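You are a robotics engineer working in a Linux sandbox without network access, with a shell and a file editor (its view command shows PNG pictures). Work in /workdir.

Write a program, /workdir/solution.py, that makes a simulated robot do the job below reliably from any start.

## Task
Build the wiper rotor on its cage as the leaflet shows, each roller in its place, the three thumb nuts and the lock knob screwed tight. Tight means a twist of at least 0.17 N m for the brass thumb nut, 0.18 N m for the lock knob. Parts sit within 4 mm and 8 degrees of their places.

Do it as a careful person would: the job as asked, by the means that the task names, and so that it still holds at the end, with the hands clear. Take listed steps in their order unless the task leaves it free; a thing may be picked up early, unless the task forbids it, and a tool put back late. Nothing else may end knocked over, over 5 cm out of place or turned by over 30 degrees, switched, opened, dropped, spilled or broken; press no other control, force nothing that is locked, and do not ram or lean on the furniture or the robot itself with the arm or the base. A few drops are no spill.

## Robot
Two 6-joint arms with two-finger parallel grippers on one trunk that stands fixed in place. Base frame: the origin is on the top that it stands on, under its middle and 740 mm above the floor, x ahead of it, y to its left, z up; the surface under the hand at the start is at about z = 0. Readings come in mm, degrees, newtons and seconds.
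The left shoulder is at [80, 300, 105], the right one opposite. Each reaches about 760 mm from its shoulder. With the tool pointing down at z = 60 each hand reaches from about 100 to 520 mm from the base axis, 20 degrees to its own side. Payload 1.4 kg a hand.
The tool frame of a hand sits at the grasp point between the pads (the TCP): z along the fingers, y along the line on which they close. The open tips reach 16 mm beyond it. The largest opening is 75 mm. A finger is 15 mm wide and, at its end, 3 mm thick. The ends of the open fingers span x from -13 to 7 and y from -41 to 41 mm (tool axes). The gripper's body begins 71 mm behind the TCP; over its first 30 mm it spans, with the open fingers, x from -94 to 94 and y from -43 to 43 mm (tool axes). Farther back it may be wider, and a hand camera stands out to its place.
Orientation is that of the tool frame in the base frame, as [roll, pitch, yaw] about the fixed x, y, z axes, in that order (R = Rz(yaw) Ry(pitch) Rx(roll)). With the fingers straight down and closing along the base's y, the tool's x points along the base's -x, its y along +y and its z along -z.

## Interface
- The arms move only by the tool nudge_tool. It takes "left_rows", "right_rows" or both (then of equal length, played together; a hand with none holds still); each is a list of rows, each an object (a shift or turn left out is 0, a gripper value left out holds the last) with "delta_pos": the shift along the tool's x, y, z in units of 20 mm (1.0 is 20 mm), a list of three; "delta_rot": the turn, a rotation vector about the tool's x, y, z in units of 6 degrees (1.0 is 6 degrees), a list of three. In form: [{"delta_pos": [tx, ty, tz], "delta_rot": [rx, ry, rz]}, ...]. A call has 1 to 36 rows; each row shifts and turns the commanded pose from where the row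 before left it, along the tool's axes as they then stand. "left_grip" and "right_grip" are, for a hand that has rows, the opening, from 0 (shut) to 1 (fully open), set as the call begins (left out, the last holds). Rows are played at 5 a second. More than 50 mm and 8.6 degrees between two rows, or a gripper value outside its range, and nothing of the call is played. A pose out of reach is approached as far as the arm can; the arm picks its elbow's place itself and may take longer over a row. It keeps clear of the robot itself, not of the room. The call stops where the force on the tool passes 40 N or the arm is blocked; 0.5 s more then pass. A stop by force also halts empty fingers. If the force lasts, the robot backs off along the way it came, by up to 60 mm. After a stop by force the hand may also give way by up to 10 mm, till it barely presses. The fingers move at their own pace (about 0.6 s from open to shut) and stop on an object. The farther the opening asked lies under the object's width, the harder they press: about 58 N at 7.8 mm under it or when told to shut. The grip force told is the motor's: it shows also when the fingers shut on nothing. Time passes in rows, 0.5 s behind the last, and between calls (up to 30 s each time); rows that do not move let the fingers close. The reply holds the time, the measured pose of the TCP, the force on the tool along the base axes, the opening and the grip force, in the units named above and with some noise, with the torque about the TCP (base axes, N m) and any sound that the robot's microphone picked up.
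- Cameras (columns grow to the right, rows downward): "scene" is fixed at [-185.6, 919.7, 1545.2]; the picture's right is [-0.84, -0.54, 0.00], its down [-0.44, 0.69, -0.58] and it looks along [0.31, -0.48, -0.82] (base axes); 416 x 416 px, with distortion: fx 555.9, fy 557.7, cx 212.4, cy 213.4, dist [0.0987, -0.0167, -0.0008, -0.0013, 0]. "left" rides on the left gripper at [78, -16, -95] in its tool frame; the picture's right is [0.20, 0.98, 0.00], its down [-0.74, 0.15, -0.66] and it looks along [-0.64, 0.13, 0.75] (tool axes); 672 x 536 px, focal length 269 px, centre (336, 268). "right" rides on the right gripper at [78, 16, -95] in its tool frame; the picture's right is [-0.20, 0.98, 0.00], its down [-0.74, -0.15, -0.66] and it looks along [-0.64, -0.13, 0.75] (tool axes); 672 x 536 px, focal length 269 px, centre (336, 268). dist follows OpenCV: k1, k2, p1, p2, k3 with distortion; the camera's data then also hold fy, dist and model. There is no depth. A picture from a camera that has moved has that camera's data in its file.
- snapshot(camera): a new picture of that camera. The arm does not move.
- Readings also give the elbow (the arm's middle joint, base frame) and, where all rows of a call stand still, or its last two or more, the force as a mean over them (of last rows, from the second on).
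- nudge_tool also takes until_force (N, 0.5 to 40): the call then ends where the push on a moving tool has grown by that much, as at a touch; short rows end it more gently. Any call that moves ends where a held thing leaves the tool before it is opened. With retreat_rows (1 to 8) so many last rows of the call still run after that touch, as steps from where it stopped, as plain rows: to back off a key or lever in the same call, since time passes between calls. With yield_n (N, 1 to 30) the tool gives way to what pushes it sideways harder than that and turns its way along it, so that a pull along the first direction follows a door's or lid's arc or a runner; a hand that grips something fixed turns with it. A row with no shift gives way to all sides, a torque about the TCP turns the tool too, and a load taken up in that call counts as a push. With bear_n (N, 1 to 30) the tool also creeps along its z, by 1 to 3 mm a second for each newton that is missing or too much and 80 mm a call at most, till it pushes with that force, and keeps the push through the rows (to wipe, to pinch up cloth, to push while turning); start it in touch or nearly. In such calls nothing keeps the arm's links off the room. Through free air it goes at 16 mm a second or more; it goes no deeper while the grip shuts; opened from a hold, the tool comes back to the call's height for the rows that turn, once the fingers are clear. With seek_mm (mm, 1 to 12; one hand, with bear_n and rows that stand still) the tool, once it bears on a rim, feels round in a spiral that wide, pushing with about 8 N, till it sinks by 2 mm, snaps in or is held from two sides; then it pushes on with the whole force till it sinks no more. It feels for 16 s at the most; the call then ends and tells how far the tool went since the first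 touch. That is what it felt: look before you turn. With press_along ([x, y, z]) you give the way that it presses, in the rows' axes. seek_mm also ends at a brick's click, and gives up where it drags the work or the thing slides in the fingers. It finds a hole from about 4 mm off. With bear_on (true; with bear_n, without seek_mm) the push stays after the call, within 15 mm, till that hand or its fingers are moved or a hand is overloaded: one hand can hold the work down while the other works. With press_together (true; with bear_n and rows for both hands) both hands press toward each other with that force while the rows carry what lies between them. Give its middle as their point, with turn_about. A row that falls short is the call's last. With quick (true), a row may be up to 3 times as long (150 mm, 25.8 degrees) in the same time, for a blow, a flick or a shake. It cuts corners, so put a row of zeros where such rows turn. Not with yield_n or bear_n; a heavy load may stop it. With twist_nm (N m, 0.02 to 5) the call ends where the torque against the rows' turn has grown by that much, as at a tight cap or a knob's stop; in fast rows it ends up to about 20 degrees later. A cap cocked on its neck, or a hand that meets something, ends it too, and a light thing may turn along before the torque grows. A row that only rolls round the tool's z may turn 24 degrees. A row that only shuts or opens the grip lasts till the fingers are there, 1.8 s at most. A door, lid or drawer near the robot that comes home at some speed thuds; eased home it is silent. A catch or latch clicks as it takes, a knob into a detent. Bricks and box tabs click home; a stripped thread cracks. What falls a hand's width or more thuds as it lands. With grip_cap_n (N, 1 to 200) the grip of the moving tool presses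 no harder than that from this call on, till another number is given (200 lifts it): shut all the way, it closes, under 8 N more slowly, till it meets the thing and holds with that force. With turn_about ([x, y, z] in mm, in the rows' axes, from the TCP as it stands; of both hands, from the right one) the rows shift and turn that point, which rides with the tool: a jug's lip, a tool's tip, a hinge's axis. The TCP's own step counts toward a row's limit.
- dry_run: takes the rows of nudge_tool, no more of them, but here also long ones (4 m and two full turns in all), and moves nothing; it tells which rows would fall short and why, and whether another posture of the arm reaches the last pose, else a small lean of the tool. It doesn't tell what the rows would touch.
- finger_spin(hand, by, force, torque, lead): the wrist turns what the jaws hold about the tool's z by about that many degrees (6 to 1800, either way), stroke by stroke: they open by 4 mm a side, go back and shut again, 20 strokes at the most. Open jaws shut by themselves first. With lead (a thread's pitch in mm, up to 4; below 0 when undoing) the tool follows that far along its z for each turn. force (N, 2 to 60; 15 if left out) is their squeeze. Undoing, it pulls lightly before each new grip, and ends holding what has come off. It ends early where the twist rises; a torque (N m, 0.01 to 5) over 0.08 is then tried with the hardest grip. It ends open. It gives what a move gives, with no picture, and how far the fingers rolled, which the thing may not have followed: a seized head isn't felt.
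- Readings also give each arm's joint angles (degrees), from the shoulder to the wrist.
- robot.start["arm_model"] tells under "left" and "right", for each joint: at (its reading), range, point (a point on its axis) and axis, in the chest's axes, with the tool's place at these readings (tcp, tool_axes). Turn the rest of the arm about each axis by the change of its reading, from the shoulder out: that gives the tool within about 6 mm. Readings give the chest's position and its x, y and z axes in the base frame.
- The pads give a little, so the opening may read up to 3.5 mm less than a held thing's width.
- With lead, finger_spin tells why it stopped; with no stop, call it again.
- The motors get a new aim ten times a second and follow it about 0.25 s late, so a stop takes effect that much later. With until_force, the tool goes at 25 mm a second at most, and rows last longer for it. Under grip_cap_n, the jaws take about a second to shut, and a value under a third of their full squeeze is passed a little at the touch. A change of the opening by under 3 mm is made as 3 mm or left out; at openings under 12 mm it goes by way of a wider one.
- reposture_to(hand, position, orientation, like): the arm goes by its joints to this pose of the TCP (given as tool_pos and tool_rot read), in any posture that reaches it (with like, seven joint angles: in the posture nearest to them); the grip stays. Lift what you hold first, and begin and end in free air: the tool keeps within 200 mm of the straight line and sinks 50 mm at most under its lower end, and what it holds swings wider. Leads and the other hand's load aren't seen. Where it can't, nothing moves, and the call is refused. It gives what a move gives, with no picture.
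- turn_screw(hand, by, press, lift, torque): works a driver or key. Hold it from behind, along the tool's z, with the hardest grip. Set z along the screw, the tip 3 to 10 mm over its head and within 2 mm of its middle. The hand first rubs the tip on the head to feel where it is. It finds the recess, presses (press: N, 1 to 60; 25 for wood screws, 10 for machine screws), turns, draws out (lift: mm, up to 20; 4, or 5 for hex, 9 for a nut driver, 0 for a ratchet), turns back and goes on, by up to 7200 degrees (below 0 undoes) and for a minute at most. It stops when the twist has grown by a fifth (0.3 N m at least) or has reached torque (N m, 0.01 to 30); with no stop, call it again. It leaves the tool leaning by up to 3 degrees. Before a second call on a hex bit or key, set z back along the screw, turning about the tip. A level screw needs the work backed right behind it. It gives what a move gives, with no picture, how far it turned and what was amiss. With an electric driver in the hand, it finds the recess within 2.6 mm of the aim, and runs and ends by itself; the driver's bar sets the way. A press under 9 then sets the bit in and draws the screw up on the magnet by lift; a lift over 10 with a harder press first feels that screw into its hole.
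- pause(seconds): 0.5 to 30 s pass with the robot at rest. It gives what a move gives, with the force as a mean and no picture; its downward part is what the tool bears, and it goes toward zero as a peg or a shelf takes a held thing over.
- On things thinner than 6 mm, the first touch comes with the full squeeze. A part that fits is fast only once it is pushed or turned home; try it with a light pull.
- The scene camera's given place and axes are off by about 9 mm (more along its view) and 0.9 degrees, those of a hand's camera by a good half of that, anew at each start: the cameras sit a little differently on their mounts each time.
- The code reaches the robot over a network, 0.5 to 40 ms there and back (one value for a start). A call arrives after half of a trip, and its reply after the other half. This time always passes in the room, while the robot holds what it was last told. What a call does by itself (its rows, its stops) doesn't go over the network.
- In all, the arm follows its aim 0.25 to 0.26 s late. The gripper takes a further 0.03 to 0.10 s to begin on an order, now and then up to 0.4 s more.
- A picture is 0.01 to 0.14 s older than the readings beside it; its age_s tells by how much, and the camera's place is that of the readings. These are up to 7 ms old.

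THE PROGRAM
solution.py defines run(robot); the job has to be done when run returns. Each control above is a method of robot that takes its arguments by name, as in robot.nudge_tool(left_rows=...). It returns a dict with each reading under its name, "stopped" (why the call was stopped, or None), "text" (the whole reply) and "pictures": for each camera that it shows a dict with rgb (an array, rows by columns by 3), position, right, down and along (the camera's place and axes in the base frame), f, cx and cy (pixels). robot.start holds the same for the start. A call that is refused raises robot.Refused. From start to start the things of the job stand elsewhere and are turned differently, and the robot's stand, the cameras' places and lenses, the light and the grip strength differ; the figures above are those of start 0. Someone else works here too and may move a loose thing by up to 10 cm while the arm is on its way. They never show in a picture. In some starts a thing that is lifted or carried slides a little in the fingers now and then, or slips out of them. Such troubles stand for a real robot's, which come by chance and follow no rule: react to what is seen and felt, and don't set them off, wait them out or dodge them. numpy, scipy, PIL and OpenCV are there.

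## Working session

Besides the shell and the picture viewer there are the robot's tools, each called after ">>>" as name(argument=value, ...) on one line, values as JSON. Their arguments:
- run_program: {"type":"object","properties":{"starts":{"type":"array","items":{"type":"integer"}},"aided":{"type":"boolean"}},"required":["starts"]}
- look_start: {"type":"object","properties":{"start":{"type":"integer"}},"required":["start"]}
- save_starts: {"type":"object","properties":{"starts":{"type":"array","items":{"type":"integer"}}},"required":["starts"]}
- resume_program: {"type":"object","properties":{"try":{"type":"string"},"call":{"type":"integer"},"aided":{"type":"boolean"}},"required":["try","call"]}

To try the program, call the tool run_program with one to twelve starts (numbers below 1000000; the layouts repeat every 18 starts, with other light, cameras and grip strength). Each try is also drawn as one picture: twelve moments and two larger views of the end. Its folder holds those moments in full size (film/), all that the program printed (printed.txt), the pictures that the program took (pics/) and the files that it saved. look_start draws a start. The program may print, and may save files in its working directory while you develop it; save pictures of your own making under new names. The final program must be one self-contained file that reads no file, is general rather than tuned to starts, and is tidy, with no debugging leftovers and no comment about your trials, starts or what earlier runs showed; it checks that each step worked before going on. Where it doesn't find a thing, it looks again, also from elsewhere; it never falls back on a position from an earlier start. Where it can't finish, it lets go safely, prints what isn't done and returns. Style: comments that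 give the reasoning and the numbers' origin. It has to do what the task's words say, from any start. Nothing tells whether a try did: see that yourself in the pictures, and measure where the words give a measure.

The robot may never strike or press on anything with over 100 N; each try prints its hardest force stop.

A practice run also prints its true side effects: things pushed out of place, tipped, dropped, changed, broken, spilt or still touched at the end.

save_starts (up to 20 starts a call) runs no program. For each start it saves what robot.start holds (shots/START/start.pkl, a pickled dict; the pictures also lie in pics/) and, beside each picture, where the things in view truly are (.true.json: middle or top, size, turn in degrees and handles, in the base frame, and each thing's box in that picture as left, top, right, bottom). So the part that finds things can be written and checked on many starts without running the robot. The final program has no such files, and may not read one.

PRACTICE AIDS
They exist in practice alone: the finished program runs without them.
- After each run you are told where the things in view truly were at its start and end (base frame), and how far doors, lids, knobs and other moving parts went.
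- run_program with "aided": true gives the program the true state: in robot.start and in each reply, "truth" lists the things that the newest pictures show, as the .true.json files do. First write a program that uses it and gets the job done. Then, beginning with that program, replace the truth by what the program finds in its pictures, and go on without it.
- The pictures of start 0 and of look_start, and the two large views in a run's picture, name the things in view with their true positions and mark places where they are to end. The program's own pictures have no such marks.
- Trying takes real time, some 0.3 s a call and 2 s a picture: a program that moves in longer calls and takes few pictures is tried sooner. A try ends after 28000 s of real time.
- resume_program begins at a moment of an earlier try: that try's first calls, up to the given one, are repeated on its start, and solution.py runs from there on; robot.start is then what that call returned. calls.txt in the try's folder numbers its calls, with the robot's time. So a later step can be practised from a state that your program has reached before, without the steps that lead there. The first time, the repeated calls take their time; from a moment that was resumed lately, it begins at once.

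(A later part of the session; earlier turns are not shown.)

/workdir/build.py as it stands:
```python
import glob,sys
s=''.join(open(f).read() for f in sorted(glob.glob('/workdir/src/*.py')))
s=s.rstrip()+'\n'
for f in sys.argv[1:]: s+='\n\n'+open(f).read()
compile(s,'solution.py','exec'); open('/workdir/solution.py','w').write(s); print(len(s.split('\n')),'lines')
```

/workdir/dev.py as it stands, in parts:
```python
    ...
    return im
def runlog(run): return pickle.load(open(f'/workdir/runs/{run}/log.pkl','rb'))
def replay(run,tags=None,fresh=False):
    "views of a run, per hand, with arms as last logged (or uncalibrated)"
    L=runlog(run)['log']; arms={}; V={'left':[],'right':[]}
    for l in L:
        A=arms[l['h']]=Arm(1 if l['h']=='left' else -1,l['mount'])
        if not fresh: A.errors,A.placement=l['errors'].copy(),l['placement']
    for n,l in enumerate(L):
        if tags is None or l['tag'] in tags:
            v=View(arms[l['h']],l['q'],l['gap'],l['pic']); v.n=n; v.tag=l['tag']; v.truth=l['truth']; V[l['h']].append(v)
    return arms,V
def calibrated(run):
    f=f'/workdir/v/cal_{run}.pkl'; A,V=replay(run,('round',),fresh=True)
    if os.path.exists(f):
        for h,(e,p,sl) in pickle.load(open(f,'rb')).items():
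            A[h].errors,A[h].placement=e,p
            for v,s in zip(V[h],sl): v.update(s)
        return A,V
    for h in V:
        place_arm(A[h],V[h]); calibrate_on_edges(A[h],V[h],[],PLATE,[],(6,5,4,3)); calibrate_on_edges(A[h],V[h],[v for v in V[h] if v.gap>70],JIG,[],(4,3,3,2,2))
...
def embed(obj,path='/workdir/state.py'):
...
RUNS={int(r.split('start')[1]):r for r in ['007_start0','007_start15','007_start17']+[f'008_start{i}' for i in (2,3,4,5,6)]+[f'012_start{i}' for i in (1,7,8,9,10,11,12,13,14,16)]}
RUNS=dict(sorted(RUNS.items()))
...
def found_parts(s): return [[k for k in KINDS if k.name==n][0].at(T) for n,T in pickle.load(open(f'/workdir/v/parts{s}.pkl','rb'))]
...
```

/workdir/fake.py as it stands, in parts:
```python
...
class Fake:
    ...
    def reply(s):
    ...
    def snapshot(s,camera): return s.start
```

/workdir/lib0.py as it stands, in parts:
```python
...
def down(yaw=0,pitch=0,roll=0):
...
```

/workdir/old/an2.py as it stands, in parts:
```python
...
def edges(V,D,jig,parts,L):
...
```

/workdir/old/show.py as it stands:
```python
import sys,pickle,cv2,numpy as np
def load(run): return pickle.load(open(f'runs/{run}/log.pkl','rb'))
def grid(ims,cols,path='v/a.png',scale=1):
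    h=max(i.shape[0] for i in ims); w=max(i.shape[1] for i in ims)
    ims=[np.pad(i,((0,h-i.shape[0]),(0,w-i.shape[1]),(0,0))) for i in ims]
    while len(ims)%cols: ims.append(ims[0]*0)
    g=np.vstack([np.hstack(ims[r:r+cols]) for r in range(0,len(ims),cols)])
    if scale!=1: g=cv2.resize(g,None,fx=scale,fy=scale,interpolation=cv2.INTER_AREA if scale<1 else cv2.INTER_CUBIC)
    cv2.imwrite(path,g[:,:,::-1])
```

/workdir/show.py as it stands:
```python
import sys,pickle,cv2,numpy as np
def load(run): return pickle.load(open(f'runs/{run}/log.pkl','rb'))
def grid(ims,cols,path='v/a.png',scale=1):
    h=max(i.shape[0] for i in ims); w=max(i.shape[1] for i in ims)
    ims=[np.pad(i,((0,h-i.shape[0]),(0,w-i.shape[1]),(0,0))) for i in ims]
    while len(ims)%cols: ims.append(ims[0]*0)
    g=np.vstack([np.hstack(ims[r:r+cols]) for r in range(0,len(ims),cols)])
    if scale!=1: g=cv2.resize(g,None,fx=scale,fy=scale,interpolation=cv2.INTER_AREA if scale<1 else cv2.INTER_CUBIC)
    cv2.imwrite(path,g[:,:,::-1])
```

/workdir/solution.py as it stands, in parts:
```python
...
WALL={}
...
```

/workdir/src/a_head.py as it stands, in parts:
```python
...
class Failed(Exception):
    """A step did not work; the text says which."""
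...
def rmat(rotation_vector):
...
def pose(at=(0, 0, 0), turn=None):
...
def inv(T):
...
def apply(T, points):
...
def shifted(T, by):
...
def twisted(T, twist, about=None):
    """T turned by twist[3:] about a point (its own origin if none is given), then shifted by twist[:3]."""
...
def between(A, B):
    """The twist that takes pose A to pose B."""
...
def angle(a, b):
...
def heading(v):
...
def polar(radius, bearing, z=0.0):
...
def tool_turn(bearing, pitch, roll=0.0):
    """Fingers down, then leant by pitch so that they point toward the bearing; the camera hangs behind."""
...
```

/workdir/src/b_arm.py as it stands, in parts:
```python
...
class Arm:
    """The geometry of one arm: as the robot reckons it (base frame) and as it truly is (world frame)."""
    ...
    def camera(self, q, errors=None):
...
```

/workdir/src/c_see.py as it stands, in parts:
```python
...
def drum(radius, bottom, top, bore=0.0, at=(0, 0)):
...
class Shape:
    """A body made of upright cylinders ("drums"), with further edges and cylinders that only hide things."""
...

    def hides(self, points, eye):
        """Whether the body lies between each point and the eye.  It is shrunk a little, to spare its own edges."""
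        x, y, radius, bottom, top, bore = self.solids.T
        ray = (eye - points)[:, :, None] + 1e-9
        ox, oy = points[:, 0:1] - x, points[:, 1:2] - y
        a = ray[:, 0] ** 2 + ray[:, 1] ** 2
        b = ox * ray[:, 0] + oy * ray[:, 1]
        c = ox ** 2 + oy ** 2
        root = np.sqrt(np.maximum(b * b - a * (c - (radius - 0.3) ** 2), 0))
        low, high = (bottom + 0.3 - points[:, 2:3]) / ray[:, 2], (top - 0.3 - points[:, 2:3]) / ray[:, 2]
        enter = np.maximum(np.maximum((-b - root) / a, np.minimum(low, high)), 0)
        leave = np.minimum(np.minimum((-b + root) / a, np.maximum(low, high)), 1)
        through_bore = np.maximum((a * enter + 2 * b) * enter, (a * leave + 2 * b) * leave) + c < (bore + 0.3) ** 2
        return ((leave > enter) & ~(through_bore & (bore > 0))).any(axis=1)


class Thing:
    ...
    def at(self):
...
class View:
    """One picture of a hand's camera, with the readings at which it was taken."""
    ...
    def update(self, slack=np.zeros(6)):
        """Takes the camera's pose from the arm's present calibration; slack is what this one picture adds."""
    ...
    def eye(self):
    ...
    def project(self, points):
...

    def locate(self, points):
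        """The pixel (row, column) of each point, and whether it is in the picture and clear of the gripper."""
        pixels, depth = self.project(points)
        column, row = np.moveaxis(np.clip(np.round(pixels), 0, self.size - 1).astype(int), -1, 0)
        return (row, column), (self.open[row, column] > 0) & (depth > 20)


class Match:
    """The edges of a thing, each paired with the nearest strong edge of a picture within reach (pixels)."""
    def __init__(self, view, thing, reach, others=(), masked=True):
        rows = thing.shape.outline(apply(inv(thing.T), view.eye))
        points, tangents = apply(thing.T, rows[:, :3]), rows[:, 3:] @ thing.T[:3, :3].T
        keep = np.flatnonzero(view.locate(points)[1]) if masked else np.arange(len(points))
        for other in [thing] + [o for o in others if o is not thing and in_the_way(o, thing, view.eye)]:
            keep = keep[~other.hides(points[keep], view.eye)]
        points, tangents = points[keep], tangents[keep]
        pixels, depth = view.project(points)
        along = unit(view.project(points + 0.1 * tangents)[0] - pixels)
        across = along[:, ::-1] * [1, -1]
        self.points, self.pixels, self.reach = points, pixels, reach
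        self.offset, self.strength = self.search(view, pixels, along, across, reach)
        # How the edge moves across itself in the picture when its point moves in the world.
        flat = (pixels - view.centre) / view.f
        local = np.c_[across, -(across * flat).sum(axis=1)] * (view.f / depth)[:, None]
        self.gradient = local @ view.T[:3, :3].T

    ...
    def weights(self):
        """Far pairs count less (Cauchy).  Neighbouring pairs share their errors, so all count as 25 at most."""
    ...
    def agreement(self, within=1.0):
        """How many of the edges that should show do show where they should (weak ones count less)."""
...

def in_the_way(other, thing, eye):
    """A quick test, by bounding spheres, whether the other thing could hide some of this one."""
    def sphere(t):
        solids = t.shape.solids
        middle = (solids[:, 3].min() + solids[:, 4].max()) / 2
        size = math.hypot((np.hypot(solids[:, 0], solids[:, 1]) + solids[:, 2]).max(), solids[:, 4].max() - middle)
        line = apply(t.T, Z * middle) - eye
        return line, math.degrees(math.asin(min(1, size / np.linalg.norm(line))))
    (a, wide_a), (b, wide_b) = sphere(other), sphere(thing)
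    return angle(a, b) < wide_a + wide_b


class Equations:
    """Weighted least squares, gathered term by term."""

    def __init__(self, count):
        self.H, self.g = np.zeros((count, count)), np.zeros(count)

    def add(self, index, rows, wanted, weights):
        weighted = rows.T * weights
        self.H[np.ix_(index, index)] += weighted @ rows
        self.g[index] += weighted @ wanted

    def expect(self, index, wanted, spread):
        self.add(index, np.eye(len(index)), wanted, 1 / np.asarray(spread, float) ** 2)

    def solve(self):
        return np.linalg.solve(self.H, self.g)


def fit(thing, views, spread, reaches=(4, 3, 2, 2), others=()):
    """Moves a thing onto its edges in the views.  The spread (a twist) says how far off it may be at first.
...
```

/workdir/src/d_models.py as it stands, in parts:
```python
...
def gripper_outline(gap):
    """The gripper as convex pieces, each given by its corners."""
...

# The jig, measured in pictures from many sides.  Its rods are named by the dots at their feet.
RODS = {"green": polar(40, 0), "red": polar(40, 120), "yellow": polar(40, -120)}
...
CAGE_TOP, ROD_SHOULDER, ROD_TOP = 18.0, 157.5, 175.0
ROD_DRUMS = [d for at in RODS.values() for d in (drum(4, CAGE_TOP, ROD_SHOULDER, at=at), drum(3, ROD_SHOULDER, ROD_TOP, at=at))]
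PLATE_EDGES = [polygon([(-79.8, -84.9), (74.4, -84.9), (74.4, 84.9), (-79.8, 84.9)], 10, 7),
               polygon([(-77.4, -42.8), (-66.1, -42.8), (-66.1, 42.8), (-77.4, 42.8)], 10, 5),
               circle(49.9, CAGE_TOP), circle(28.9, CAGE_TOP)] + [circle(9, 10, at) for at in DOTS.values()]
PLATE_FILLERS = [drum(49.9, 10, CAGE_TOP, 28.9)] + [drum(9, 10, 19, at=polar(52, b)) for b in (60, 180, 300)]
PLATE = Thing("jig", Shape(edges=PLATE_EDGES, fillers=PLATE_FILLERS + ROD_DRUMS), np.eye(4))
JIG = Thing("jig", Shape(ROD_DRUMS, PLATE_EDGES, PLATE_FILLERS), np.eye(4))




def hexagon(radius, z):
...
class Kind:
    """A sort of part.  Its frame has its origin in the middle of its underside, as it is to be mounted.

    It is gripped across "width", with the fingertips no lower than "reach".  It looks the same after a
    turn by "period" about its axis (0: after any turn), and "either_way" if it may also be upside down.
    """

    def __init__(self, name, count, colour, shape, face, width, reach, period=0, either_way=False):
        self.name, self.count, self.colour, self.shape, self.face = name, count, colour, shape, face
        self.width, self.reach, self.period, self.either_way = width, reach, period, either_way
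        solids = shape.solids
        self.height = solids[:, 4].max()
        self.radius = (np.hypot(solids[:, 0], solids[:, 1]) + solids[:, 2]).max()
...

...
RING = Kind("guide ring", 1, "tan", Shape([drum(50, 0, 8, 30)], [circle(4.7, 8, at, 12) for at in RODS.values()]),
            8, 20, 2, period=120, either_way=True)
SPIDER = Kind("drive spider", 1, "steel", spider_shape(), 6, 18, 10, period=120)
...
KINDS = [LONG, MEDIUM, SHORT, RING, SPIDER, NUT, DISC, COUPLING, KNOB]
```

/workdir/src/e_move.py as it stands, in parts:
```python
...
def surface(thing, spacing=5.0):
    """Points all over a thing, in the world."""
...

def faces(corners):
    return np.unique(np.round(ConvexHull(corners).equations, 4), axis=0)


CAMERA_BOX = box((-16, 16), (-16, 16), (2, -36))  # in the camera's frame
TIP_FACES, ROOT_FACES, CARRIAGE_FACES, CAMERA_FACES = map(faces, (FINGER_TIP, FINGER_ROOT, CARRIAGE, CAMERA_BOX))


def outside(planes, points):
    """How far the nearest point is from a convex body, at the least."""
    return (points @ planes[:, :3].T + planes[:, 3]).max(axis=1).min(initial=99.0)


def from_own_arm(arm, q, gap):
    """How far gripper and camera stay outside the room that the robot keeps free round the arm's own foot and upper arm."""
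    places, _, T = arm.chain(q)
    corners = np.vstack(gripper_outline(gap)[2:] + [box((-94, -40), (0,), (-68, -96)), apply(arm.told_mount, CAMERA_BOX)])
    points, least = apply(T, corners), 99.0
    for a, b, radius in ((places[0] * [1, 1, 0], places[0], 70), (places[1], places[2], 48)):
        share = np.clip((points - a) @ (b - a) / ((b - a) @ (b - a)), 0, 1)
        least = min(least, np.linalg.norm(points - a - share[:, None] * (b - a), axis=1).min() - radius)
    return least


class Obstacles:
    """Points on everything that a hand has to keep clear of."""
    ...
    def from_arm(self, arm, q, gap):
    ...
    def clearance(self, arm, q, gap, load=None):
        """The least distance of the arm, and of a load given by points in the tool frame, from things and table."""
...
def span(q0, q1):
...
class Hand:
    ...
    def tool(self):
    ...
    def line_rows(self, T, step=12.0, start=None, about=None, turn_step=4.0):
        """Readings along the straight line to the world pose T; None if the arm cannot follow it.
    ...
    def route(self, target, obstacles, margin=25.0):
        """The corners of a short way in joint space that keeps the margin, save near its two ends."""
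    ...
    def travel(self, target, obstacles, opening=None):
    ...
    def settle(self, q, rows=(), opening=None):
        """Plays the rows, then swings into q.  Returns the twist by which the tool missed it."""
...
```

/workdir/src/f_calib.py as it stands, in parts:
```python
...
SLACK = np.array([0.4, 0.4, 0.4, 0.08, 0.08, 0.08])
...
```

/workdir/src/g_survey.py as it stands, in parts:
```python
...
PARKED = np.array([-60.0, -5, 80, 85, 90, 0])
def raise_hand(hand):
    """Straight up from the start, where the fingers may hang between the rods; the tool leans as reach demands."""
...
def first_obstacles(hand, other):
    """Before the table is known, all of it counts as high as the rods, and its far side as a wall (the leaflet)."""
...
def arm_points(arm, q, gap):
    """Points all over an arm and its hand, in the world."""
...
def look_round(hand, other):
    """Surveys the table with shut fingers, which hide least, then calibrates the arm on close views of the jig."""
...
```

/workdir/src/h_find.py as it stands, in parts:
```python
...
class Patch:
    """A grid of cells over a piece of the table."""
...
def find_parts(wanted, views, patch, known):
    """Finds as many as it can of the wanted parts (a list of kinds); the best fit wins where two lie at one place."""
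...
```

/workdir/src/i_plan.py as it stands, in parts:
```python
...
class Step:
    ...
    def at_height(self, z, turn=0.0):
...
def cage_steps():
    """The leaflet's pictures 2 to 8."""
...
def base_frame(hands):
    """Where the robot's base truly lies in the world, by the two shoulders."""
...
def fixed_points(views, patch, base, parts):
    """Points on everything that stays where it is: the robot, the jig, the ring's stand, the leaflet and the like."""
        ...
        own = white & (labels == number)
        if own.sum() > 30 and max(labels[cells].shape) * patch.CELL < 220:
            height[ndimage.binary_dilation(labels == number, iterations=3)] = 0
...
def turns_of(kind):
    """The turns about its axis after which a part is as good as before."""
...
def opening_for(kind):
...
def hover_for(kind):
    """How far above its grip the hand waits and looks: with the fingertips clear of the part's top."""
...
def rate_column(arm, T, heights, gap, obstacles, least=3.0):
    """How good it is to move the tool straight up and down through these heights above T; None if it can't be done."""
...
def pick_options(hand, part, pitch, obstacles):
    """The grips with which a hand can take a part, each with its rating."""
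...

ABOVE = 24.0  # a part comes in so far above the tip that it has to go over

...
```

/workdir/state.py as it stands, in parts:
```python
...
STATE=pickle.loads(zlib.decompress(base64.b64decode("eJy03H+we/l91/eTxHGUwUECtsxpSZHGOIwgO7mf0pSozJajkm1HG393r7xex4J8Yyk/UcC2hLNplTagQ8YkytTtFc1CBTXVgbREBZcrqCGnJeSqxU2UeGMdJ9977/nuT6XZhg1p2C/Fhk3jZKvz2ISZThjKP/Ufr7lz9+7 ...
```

```bash
cd /workdir && export OMP_NUM_THREADS=1 && python3 - <<'EOF'
import re
p='src/c_see.py'; s=open(p).read()
s=s.replace('''    def hides(self, points, eye):
        back = inv(self.T)
        return self.shape.hides(apply(back, points), apply(back, eye))
''','''    def ball(self):
        """The middle and the radius of a ball that holds all of it."""
        solids = self.shape.solids
        middle = (solids[:, 3].min() + solids[:, 4].max()) / 2
        return apply(self.T, Z * middle), math.hypot((np.hypot(*solids[:, :2].T) + solids[:, 2]).max(), solids[:, 4].max() - middle)

    def hides(self, points, eye):
        back = inv(self.T)
        return self.shape.hides(apply(back, points), apply(back, eye))
''')
s=s[:s.index('def in_the_way')]+'''def in_the_way(other, thing, eye):
    """A quick test whether the other thing could hide some of this one."""
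    (a, size_a), (b, size_b) = other.ball(), thing.ball()
    wide = [math.degrees(math.asin(min(1, size / np.linalg.norm(at - eye)))) for at, size in ((a, size_a), (b, size_b))]
    return angle(a - eye, b - eye) < sum(wide)


'''+s[s.index('class Equations'):]
s=s.replace('''        keep = np.flatnonzero(view.locate(points)[1]) if masked else np.arange(len(points))
''','''        # What is in or at the camera's own hand is not "masked": the outline of the fingers does not hide it.
        keep = np.flatnonzero(view.locate(points)[1] if masked else view.shows(points))
''')
s=s.replace('''    def locate(self, points):''','''    def shows(self, points):
        pixels, depth = self.project(points)
        return ((pixels > 3) & (pixels < self.size - 4)).all(axis=-1) & (depth > 20)

    def locate(self, points):''')
open(p,'w').write(s)

p='src/d_models.py'; s=open(p).read()
s=s.replace('''JIG = Thing("jig", Shape(ROD_DRUMS, PLATE_EDGES, PLATE_FILLERS), np.eye(4))



''','''JIG = Thing("jig", Shape(ROD_DRUMS, PLATE_EDGES, PLATE_FILLERS), np.eye(4))

''')
s=s.replace('''    It is gripped across "width", with the fingertips no lower than "reach".  It looks the same after a
    turn by "period" about its axis (0: after any turn), and "either_way" if it may also be upside down.
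''','''    Its colour shows best at the height "face".  It is gripped across "width", with the fingertips down at
    the height "reach".  It looks the same after a turn by "period" about its axis (0: after any turn), and
    "either_way" if it may also be upside down.
''')
s=s.replace('''    8, 20, 2, period=120''','''    8, 20, 2.5, period=120''')
s=s.replace('''# The jig, measured in pictures''','''def faces(corners):
    """The planes that bound a convex body: rows of a normal and an offset."""
    return np.unique(np.round(ConvexHull(corners).equations, 4), axis=0)


class Gripper:
    """A gripper as something that hides things.  It counts 1 mm bigger, since its own edges are not wanted."""

    def __init__(self, T, gap):
        self.T, self.pieces = T, [faces(corners) - [0, 0, 0, 1] for corners in gripper_outline(gap)]

    def ball(self):
        return apply(self.T, [-30, 0, -50]), 100

    def hides(self, points, eye):
        back, hidden = inv(self.T), np.zeros(len(points), bool)
        for planes in self.pieces:
            a, b = (apply(back, p) @ planes[:, :3].T + planes[:, 3] for p in (points, eye))
            crossing = a / (a - b + 1e-9)
            hidden |= np.where(a > b, crossing, 0).max(axis=1) < np.where(a < b, crossing, 1).min(axis=1)
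        return hidden


# The jig, measured in pictures''')
s=s.rstrip()+'\n\n\n'
open(p,'w').write(s)
p='src/e_move.py'; s=open(p).read()
s=s.replace('''def faces(corners):
    return np.unique(np.round(ConvexHull(corners).equations, 4), axis=0)


''','')
open(p,'w').write(s)
p='src/i_plan.py'; s=open(p).read()
s=s.replace('''        if own.sum() > 30 and max(labels[cells].shape) * patch.CELL < 220:''','''        if own.sum() > 30 and 70 < max(labels[cells].shape) * patch.CELL < 220:''')
open(p,'w').write(s)
EOF
grep -n "Patch(" *.py src/*.py old/* | head; grep -n "period=120, either" src/d_models.py; tail -c 300 src/d_models.py | cat -A | tail -4; python3 - <<'EOF'
import pickle
L=pickle.load(open('/workdir/runs/012_start11/log.pkl','rb'))['log']
seen={}
for l in L:
    for t in l['truth'] or []: seen.setdefault(t['name'],t)
for t in seen.values(): print(t)
EOF
```

```text
106:            8, 20, 2.5, period=120, either_way=True)
KNOB = Kind("lock knob", 1, "black", Shape([drum(15.1, 5, 13.2), drum(8, 0, 5)], [circle(13.1, 15.8)], [drum(13.1, 13.2, 15.8)]), 13.2, 30, 3.5)$
KINDS = [LONG, MEDIUM, SHORT, RING, SPIDER, NUT, DISC, COUPLING, KNOB]$
$
$
{'name': 'long roller', 'centre': [352.0, -43.0, 21.0], 'size': [20.0, 20.0, 42.0], 'yaw': 132.0, 'tilt': 0, 'foot_top_z': [0.0, 42.0]}
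{'name': 'short roller', 'centre': [277.0, -282.0, 11.0], 'size': [20.0, 20.0, 22.0], 'yaw': -10.0, 'tilt': 0, 'foot_top_z': [0.0, 22.0]}
{'name': 'medium roller', 'centre': [374.0, 48.0, 16.0], 'size': [20.0, 20.0, 32.0], 'yaw': -150.0, 'tilt': 0, 'foot_top_z': [0.0, 32.0]}
{'name': 'guide ring', 'centre': [418.0, -344.0, 16.0], 'size': [100.0, 100.0, 8.0], 'yaw': -71.0, 'tilt': 0, 'foot_top_z': [12.0, 20.0]}
{'name': 'drive spider', 'centre': [267.0, -597.0, 37.0], 'size': [89.0, 79.0, 73.0], 'yaw': -32.0, 'tilt': 0, 'foot_top_z': [0.0, 73.0]}
{'name': 'spreader disc', 'centre': [412.0, -532.0, 7.0], 'size': [56.0, 56.0, 13.0], 'yaw': 45.0, 'tilt': 0, 'foot_top_z': [0.0, 13.0]}
{'name': 'hex coupling', 'centre': [278.0, -398.0, 10.0], 'size': [24.0, 28.0, 20.0], 'yaw': -154.0, 'tilt': 0, 'foot_top_z': [0.0, 20.0]}
{'name': 'brass thumb nut', 'centre': [527.0, -461.0, 7.0], 'size': [22.0, 22.0, 14.0], 'yaw': 48.0, 'tilt': 0, 'foot_top_z': [0.0, 14.0]}
{'name': 'lock knob', 'centre': [108.0, -398.0, 8.0], 'size': [30.0, 30.0, 16.0], 'yaw': 5.0, 'tilt': 0, 'foot_top_z': [0.0, 16.0]}
```

```bash
cd /workdir && export OMP_NUM_THREADS=1 && python3 - <<'EOF'
p='src/i_plan.py'; s=open(p).read()
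s=s[:s.index('ABOVE = 24.0')]+'''ABOVE = 22.0  # a part comes in so far above the tip that it has to go over


def release_for(kind):
    return kind.width + 7


def lowest_height(hand, grip, step, turn, obstacles):
    """How far down its rod the hand can take a part before the gripper or the arm comes near anything."""
    lowest = step.entry
    for z in np.linspace(step.entry, step.seat[2, 3], int((step.entry - step.seat[2, 3]) / 7) + 2):
        q = hand.arm.solve(step.at_height(z, turn) @ grip)
        if q is None or obstacles.from_arm(hand.arm, q, release_for(step.kind)) < 4:
            break
        lowest = z
    return lowest


def place_option(hand, grip, step, obstacles):
    """The best turn of the part for this step, with its rating, or None."""
    depth = min(step.entry - step.seat[2, 3], 25)
    rated = [(rate_column(hand.arm, step.at_height(step.entry, turn) @ grip, (ABOVE, 0, -depth), release_for(step.kind), obstacles), turn)
             for turn in turns_of(step.kind)]
    best = sorted(pair for pair in rated if pair[0] is not None)[-5:]
    return max([(rating - (lowest_height(hand, grip, step, turn, obstacles) - step.seat[2, 3]) / 15, turn) for rating, turn in best],
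               default=None)


def watch_postures(arm, target):
    """Postures in which the camera looks at a point from a little above, with the fingers out of the way."""
    for bearing in range(-180, 180, 12):
        for distance, elevation, pitch in ((200, 22, 38), (200, 32, 30), (250, 20, 48), (250, 30, 32), (320, 20, 45)):
            eye = target - polar(distance * math.cos(math.radians(elevation)), bearing, -distance * math.sin(math.radians(elevation)))
            for aside in (0, 25, -25):
                turn = tool_turn(bearing + aside, pitch)
                q = arm.solve(pose(eye - turn @ arm.told_mount[:3, 3], turn), 4)
                if q is not None:
                    yield q


def rate_watch(arm, q, target, worker_eye):
    """A good watch is near, and at right angles to the worker's own camera."""
    line = target - arm.camera(q)[:3, 3]
    across = abs(math.sin(math.radians(heading(line) - heading(target - worker_eye))))
    return min(across, 0.9) * 200 / np.linalg.norm(line)


'''
open(p,'w').write(s)
EOF
cat > src/j_bench.py <<'EOF'
# ---------------------------------------------------------------- the bench: what lies where


class Bench:
    """The two hands and what is known of the things on the table."""

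    def __init__(self, robot):
        self.hands = [Hand(robot, "left"), Hand(robot, "right")]
        self.base, self.fixed, self.loose, self.mounted = None, [], [], []

    def other(self, hand):
        return self.hands[hand is self.hands[0]]

    def things(self):
        return [JIG] + self.mounted + self.loose

    def obstacles(self, hand, without=None, other_at=None):
        """All that the hand has to avoid, but for one part; the other arm is where it stands or in a given posture."""
        other = self.other(hand)
        points = self.fixed + [surface(part) for part in self.loose + self.mounted if part is not without]
        return Obstacles(points + [arm_points(other.arm, other.q if other_at is None else other_at, other.gap)])

    def table(self):
        return Patch(apply(self.base, [-150, -780, 0]), apply(self.base, [780, 780, 0]))

    def survey(self):
        """Calibrates both arms and finds the parts."""
        for hand in self.hands:
            raise_hand(hand)
        for hand in self.hands:
            hand.travel(PARKED, first_obstacles(hand, self.other(hand)))
        views = [view for hand in self.hands for view in look_round(hand, self.other(hand))]
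        self.base = base_frame(self.hands)
        self.loose = find_parts([kind for kind in KINDS for _ in range(kind.count)], views, self.table(), [])
        self.fixed = fixed_points(views, self.table(), self.base, self.loose)

    def clear_of(self, hand, postures):
        """Obstacles for the other hand that include this one in each of the postures."""
        other = self.other(hand)
        return Obstacles([self.obstacles(other).points] + [arm_points(hand.arm, q, 45) for q in postures])

    def go(self, hand, q, opening=None, without=None):
        """Takes a hand to a posture; the other one parks if it is in the way."""
        other = self.other(hand)
        if (Obstacles([arm_points(hand.arm, q, 75)]).clearance(other.arm, other.q, other.gap) < 25
                or hand.route(q, self.obstacles(hand, without)) is None):
            other.travel(PARKED, self.obstacles(other))
        return hand.travel(q, self.obstacles(hand, without), opening)

    def post_watch(self, worker, target, postures):
        """Sets the other hand to watch a point at which the worker will be in the first of the postures."""
        watcher, eye = self.other(worker), worker.arm.camera(postures[0])[:3, 3]
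        obstacles = self.clear_of(worker, postures)
        rated = [(rate_watch(watcher.arm, q, target, eye), q) for q in watch_postures(watcher.arm, target)]
        # It stays where it is if that is nearly as good.
        rated += [(1.3 * rating, watcher.q) for rating, q in rated if span(q, watcher.q) < 150 and self.watches(watcher, target)]
        for _, q in sorted(rated, key=lambda pair: -pair[0]):
            if obstacles.clearance(watcher.arm, q, 75) > 30:
                if q is watcher.q:
                    return True
                if watcher.route(q, self.obstacles(watcher)):
                    watcher.travel(q, self.obstacles(watcher), 75)
                    return True
        return False

    @staticmethod
    def watches(hand, target):
        x, y, depth = apply(inv(hand.arm.camera(hand.q)), target)
        return 150 < depth < 330 and abs(x) < 0.7 * depth and -0.75 * depth < y < -0.1 * depth

    def gauge(self, hand, peg):
        """Measures, with both cameras, where the held part is relative to the tip of a rod or stud (a Thing).

        The part's pose in the hand is set so that the readings give that relation, which also takes up what
        the arm's calibration misses just here.  Returns the share of the part's edges that showed, per camera.
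        """
        other = self.other(hand)
        views = [hand.look()] + ([other.look()] if self.watches(other, peg.at) else [])
        return gauge(views, hand.held, peg, [JIG] + self.mounted)


# How far a part may sit from where it was thought to be in the fingers (tool axes): they centre it between
# them, but it can slide along the pads and swivel about the line between them.
IN_HAND = np.array([2.5, 0.5, 2.5, 1.5, 5, 1.5])


def gauge(views, held, peg, around):
    """Fits the pictures' slacks, the held part's pose and the peg's place together.  The first view is the holder's."""
    part_index, peg_index = np.arange(6), np.arange(6, 9)
    slack_index = 9 + np.arange(6 * len(views)).reshape(-1, 6)
    own, guess, peg_shift = views[0], held.T, np.zeros(3)
    for view in views:
        view.update()
        settle_view(view, around)
    for reach in (9, 6, 4, 3, 2, 2):
        part = held.kind.at(own.tool @ held.T)
        tip = Thing("peg", peg.shape, shifted(peg.T, peg_shift))
        hiders = around + [part, Gripper(own.tool, own.gap)]
        equations = Equations(9 + slack_index.size)
        to_tool = np.kron(np.eye(2), own.tool[:3, :3].T)
        equations.add(part_index, to_tool, to_tool @ between(part.T, own.tool @ guess), IN_HAND ** -2)
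        equations.expect(peg_index, -peg_shift, [0.4, 0.4, 0.2])
        shares = []
        for view, index in zip(views, slack_index):
            equations.expect(index, -view.slack, 2 * SLACK)
            match = Match(view, JIG, min(reach, 3), hiders)
            equations.add(index, -match.rows(view.eye), match.offset, match.weights())
            match = Match(view, tip, min(reach, 3), hiders)
            equations.add(np.r_[peg_index, index], np.c_[match.gradient, -match.rows(view.eye)], match.offset, match.weights())
            match = Match(view, part, reach if view is own else max(2, reach / 2), hiders, masked=view is not own)
            if view is own:
                equations.add(part_index, match.rows(part.at), match.offset, match.weights())
            else:
                equations.add(np.r_[part_index, slack_index[0], index],
                              np.c_[match.rows(part.at), match.rows(own.eye), -match.rows(view.eye)], match.offset, match.weights())
            shares.append(match.agreement() / max(len(match.offset), 1))
        step = equations.solve()
        held.T = inv(own.tool) @ twisted(part.T, step[part_index])
        peg_shift = peg_shift + step[peg_index]
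        for view, index in zip(views, slack_index):
            view.update(view.slack + step[index])
    held.T = inv(own.arm.tool(own.q)) @ shifted(own.tool @ held.T, -peg_shift)
    return shares


def settle_view(view, around):
    """Finds one picture's slack roughly, by the jig's edges."""
    index = np.arange(6)
    for reach in (6, 4):
        equations = Equations(6)
        equations.expect(index, -view.slack, 2 * SLACK)
        match = Match(view, JIG, reach, around)
        equations.add(index, -match.rows(view.eye), match.offset, match.weights())
        view.update(view.slack + equations.solve())


def peg_for(step):
    """The threaded tip that a step's part has to go over, with its origin at the very top."""
    length = ROD_TOP - ROD_SHOULDER if step.entry == ROD_TOP else 11.7
    tips = RODS.values() if step.kind in (RING, SPIDER) else [np.zeros(3)]
    return Thing("peg", Shape([drum(3, -length, 0, at=at) for at in tips]), step.at_height(step.entry))


EOF
cat > src/k_work.py <<'EOF'
# ---------------------------------------------------------------- taking parts and putting them on

# The wrist cannot point the fingers straight down as high as the rods' tips, so all is done with leaning fingers.
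PITCHES = (30, 24, 36, 42)


class Way:
    """How a hand takes a part (the tool's pose in the part's frame) and with which turn it then mounts it."""

    def __init__(self, rating, hand, part, grip, turn):
        self.rating, self.hand, self.part, self.grip, self.turn = rating, hand, part, grip, turn


def direct_ways(bench, step, parts):
    """The ways in which one hand can take one of the parts and mount it, the best first."""
    ways, period = [], step.kind.period or 15
    for hand in bench.hands:
        around = bench.obstacles(hand, other_at=PARKED)
        for pitch in PITCHES:
            placings = {}
            for part in parts:
                for rating, grip in pick_options(hand, part, pitch, bench.obstacles(hand, part, PARKED)):
                    # Grips that differ by a whole period of the part are mounted alike.
                    whole, rest = divmod(round(heading(grip[:3, 1])), period)
                    if rest not in placings:
                        placings[rest] = place_option(hand, pose(turn=rmat(-Z * whole * period)) @ grip, step, around)
                    if placings[rest]:
                        ways.append(Way(rating + placings[rest][0] - abs(pitch - 30) / 3, hand, part, grip, placings[rest][1] - whole * period))
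            if any(way.hand is hand and way.rating > -4 for way in ways):
                break
    return sorted(ways, key=lambda way: -way.rating)


def posture(hand, T):
    q = hand.arm.solve(T, 0.5)
    if q is None:
        raise Failed(f"the {hand.name} arm cannot reach far enough")
    return q


def pick(bench, hand, part, grip):
    """Takes a part from where it stands and lifts it."""
    kind = part.kind
    rise = Z * hover_for(kind)
    bench.go(hand, posture(hand, shifted(part.T @ grip, rise)), opening_for(kind))
    view = hand.look()
    seen = kind.at(part.T)
    spread = [5, 5, 1, 2, 2, 5] if kind is RING else [5, 5, 1, 0.01, 0.01, 5]
    share, _ = fit(seen, [view], spread, (12, 8, 5, 3, 2, 2), [thing for thing in bench.things() if thing is not part])
    LOG_("pick fit", kind.name, round(share, 2), between(part.T, seen.T))
    part.T = seen.T
    T = part.T @ grip
    miss = hand.settle(posture(hand, shifted(T, rise)))
    why = hand.line(T, 7)
    LOG_("down", why, miss, between(hand.tool, T), hand.force)
    before = hand.tool
    hand.grip(0, 5)
    LOG_("shut", hand.gap, between(hand.tool, T), hand.force)
    in_hand = inv(hand.tool) @ part.T
    # The fingers push the part to the middle between them.
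    hand.held = kind.at(shifted(in_hand, -Y * apply(in_hand, grip[:3, 3])[1]))
    bench.loose.remove(part)
    why = hand.line(shifted(hand.goal, rise), 9)
    LOG_("up", why, hand.gap, hand.force)


def carry(bench, way, step):
    """Sets the watch, takes the part and brings it over its rod."""
    hand = way.hand
    over = posture(hand, step.at_height(step.entry + ABOVE, way.turn) @ way.grip)
    down = hand.arm.solve(step.at_height(max(step.seat[2, 3], step.entry - 70), way.turn) @ way.grip)
    work = [over] if down is None else [over, down]
    target = step.at_height(step.entry)[:3, 3]
    bench.post_watch(hand, target, work)
    pick(bench, hand, way.part, way.grip)
    bench.post_watch(hand, target, work)
    bench.go(hand, posture(hand, step.at_height(step.entry + ABOVE, way.turn) @ inv(hand.held.T)))


def withdraw(bench, hand, step):
    """Lets go and lifts the fingers clear of the rods."""
    hand.held = None
    hand.grip(hand.gap + 9)
    T = hand.goal
    for height in (26, 20, 14):
        rows = hand.line_rows(shifted(T, Z * max(step.entry + height - T[2, 3], height)), 14)
        if rows:
            return hand.play(rows)
    raise Failed("cannot lift")


EOF
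cat > hooks.py <<'EOF'
# ---- development only
import pickle,time,os,base64,zlib
np.set_printoptions(precision=2,suppress=True,linewidth=220)
LOG=[]; TAG=['']; WALL={}; ROBOT=[None]; MARKS={}
def LOG_(*a): print('[%d %.0fs]'%(ROBOT[0].n,ROBOT[0].t),*[round(x,2) if isinstance(x,float) else x for x in a])
def look(self):
    r=self.robot.snapshot(camera=self.name); pic=r['pictures'][self.name]
    v=View(self.arm,self.q,self.gap,pic)
    LOG.append(dict(h=self.name,q=self.q,gap=self.gap,tag=TAG[0],aim=self.aim.copy(),t=self.reply['t'],call=ROBOT[0].n,truth=r.get('truth'),errors=self.arm.errors.copy(),placement=self.arm.placement,mount=self.arm.told_mount,
        held=self.held and (self.held.kind.name,self.held.T.copy()),pic=dict(rgb=cv2.imencode('.png',np.asarray(pic['rgb'],np.uint8))[1].tobytes(),f=pic['f'],cx=pic['cx'],cy=pic['cy'])))
    v.n=len(LOG)-1
    return v
Hand.look=look
def save(**k): pickle.dump(dict(log=LOG,marks=MARKS,**k),open('log.pkl','wb'))
class Timed:
    def __init__(s,r): s.r=r; s.start=r.start; s.Refused=r.Refused; WALL['t0']=time.time(); s.n=0; s.t=0; ROBOT[0]=s; s.truth=None
    def fake(s):
        s.start=dict(s.start,pictures={h:dict(position=np.zeros(3),right=X,down=Y,along=Z) for h in ('left','right')}); return s
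    def __getattr__(s,n):
        f=getattr(s.r,n)
        def g(**k):
            t=time.time(); s.n+=1; o=f(**k); WALL[n]=WALL.get(n,0)+time.time()-t; s.t=o.get('t',s.t); s.truth=o.get('truth') or s.truth; return o
        return g
def wall(): print('wall %.0f cpu %.0f'%(time.time()-WALL['t0'],time.process_time()),{k:round(v) for k,v in WALL.items() if k!='t0'})
def things_out(ps): return [(p.kind.name,p.T.copy()) for p in ps]
def things_in(ps): return [[k for k in KINDS if k.name==n][0].at(T) for n,T in ps]
def mark(b,name,**extra):
    "keeps all that a resumed try needs"
    if 'fixed' not in MARKS: MARKS['fixed']=[np.round(p*4).astype(np.int16) for p in b.fixed]
    MARKS[ROBOT[0].n]=dict(name=name,call=ROBOT[0].n,base=b.base,loose=things_out(b.loose),mounted=things_out(b.mounted),extra=extra,
        hands=[dict(errors=h.arm.errors.copy(),placement=h.arm.placement,mount=h.arm.told_mount,aim=h.aim.copy(),lag=h.lag.copy(),opening=h.opening,q=h.q.copy(),gap=h.gap,held=things_out([h.held] if h.held else [])) for h in b.hands])
    LOG_('MARK',name)
def restore(robot):
    "the embedded state whose postures are those of robot.start"
    class Stub(Hand):
        def note(s,r):
            if 'left_tool_pos' in r: Hand.note(s,r)
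    robot.fake(); b=Bench(robot)
    S=min(STATE,key=lambda S:sum(span(h.q,d['q']) for h,d in zip(b.hands,S['hands']))+abs(S.get('t',0)-robot.start['t'])*('t' in S))
    b.base=S['base']; b.loose=things_in(S['loose']); b.mounted=things_in(S['mounted']); b.fixed=[p/4 for p in S['fixed']]; robot.n=S['call']; robot.t=robot.start['t']
    for h,d in zip(b.hands,S['hands']):
        h.arm.errors,h.arm.placement,h.arm.told_mount,h.aim,h.lag,h.opening=d['errors'],d['placement'],d['mount'],d['aim'],d['lag'],d['opening']
        h.held=(things_in(d['held'])+[None])[0]
    print('restored',S['name'],S['call'],[round(span(h.q,d['q']),1) for h,d in zip(b.hands,S['hands'])])
    return b,S
EOF
cat > exp.py <<'EOF'
def err(hand,step,turn):
    W=hand.tool@hand.held.T; e=between(step.at_height(W[2,3],turn),W); e[2]=W[2,3]-step.entry; return e
def run(robot):
    robot=Timed(robot); b=Bench(robot)
    try:
        TAG[0]='round'; b.survey(); mark(b,'surveyed'); print(len(b.loose))
        for step in cage_steps()[:3]:
            TAG[0]=step.name
            ways=direct_ways(b,step,[p for p in b.loose if p.kind is step.kind])
            if not ways: print('no way'); continue
            w=ways[0]; h=w.hand; LOG_(step.name,h.name,w.rating,w.part.at,w.turn)
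            carry(b,w,step); peg=peg_for(step); mark(b,'over',turn=w.turn)
            s=b.gauge(h,peg); LOG_('gauge',np.array(s),err(h,step,w.turn))
            for k in range(2):
                m=h.settle(posture(h,step.at_height(step.entry+8,w.turn)@inv(h.held.T))); LOG_(' read',err(h,step,w.turn))
                s=b.gauge(h,peg); LOG_(' gauge',np.array(s),err(h,step,w.turn))
            grip=inv(h.held.T); low=lowest_height(h,grip,step,w.turn,b.obstacles(h))
            for z in (step.entry-8,step.entry-26,low):
                why=h.line(step.at_height(z,w.turn)@grip,5 if z!=low else 10); e=err(h,step,w.turn); LOG_(' down',z-step.entry,why,e,h.force)
                if e[2]>z-step.entry+4: break
            b.other(h).look()
            withdraw(b,h,step); b.mounted.append(step.kind.at(step.seat)); b.other(h).look(); mark(b,'done')
    finally: save(); wall()
EOF
python3 - <<'EOF'
p='/workdir/dev.py'; s=open(p).read()
s=s.replace("def runlog(run): return pickle.load(open(f'/workdir/runs/{run}/log.pkl','rb'))","""def runlog(run):
    R=pickle.load(open(f'/workdir/runs/{run}/log.pkl','rb'))
    return R
def pic_of(l):
    p=l['pic']
    return dict(p,rgb=cv2.imdecode(np.frombuffer(p['rgb'],np.uint8),1)) if isinstance(p['rgb'],bytes) else p
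def view_of(l):
    A=Arm(1 if l['h']=='left' else -1,l['mount']); A.errors,A.placement=l['errors'].copy(),l['placement']
    return View(A,l['q'],l['gap'],pic_of(l))
def kind_named(n): return [k for k in KINDS if k.name==n][0]
def LOG_(*a): print(*a)
def put(im,name='a'): cv2.imwrite(f'/workdir/v/{name}.png',np.ascontiguousarray(im[...,::-1]))
def tile(ims,cols): 
    ims=list(ims)+[0*ims[0]]*(-len(ims)%cols); return np.vstack([np.hstack(ims[i:i+cols]) for i in range(0,len(ims),cols)])
def embed_marks(*pairs):
    out=[]
    for run,call in pairs:
        M=runlog(run)['marks']; out.append(dict(M[call],fixed=M['fixed']))
    embed(out)""")
s=s.replace("v=View(arms[l['h']],l['q'],l['gap'],l['pic'])","v=View(arms[l['h']],l['q'],l['gap'],pic_of(l))")
open(p,'w').write(s)
EOF
python3 build.py hooks.py exp.py
cat > t1.py <<'EOF'
exec(open('dev.py').read())
class FH(Hand):
    def __init__(s,name,arm): s.name=name; s.arm=arm; s.q=PARKED.copy(); s.aim=PARKED.copy(); s.lag=np.zeros(6); s.gap=s.opening=75; s.held=None
    def play(s,goals,opening=None,**k):
        s.q=goals[-1].copy(); s.aim=s.q+s.lag; print('   ',s.name,len(goals),'rows')
        if opening is not None: s.gap=s.opening=opening
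for s in (0,15):
    A,V=calibrated(RUNS[s]); b=Bench.__new__(Bench); b.hands=[FH(h,A[h]) for h in ('left','right')]; b.base=base_frame(b.hands); b.loose=found_parts(s); b.mounted=[]
    t=time.time(); b.fixed=fixed_points(V['left']+V['right'],b.table(),b.base,b.loose); print(time.time()-t,[len(p) for p in b.fixed])
    for step in cage_steps()[:3]:
        t=time.time(); ways=direct_ways(b,step,[p for p in b.loose if p.kind is step.kind]); w=ways[0]; h=w.hand
        print(step.name,len(ways),h.name,round(w.rating,1),w.turn,round(time.time()-t,1),lowest_height(h,w.grip,step,w.turn,b.obstacles(h)))
        over=posture(h,step.at_height(step.entry+ABOVE,w.turn)@w.grip); tg=step.at_height(step.entry)[:3,3]
        t=time.time(); print(b.post_watch(h,tg,[over]),round(time.time()-t,1)); o=b.other(h); print(o.q,o.arm.camera(o.q)[:3,3]-tg,h.arm.camera(over)[:3,3]-tg,b.watches(o,tg))
        t=time.time(); b.go(h,posture(h,shifted(w.part.T@w.grip,Z*35)),33); b.go(h,over); print(round(time.time()-t,1))
        b.loose.remove(w.part); b.mounted.append(step.kind.at(step.seat))
EOF
python3 t1.py
```

```text
1668 lines
0.8597021102905273 [39910, 2240, 1954, 4609]
the long roller in layer 1 of the red rod 75 right -0.1 -30 1.1 65.78260869565217
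    left 26 rows
True 0.4
[ 47.64 -14.27  97.48  51.05  69.53 -18.35] [-149.07  171.66   84.64] [-105.1   -41.7    93.08] True
    left 26 rows
    right 38 rows
    right 19 rows
3.9
the medium roller in layer 1 of the green rod 104 right -0.8 -30 2.3 79.43478260869566
    left 27 rows
True 0.5
[ 31.96  -3.76  80.72  71.58  53.58 -44.11] [-143.01  255.91  108.31] [-105.1   -41.7    83.08] True
    left 27 rows
    right 17 rows
    right 18 rows
0.7
the short roller in layer 1 of the yellow rod 92 right -0.7 -30 2.4 79.43478260869566
    left 27 rows
True 0.4
[ 48.52  -1.64  86.03  53.1   61.78 -27.06] [-110.12  198.9    84.64] [-105.1   -41.7    79.08] True
    left 27 rows
    right 19 rows
    right 16 rows
0.8
0.6254324913024902 [42455, 2240, 1954, 4609]
the long roller in layer 1 of the red rod 22 left -0.6 -30 1.1 65.78260869565217
    right 31 rows
True 0.4
[53.22 29.96 46.43 55.11 92.67  3.82] [ -71.83 -220.66   83.37] [-125.06  -20.54  109.43] True
    left 18 rows
    left 17 rows
1.9
the medium roller in layer 1 of the green rod 46 left -1.0 -90 1.1 79.43478260869566
True 0.1
[53.22 29.96 46.43 55.11 92.67  3.82] [-131.83 -186.02   83.37] [-118.57   44.74   99.43] True
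    left 22 rows
    left 22 rows
1.0
the short roller in layer 1 of the yellow rod 45 left -0.6 -30 1.2 175.0
    right 10 rows
True 0.2
[ 41.96  22.47  57.95  52.14  75.42 -12.  ] [ -24.38 -230.77   83.37] [-126.11   12.52   95.43] True
    left 19 rows
    left 21 rows
0.9
```

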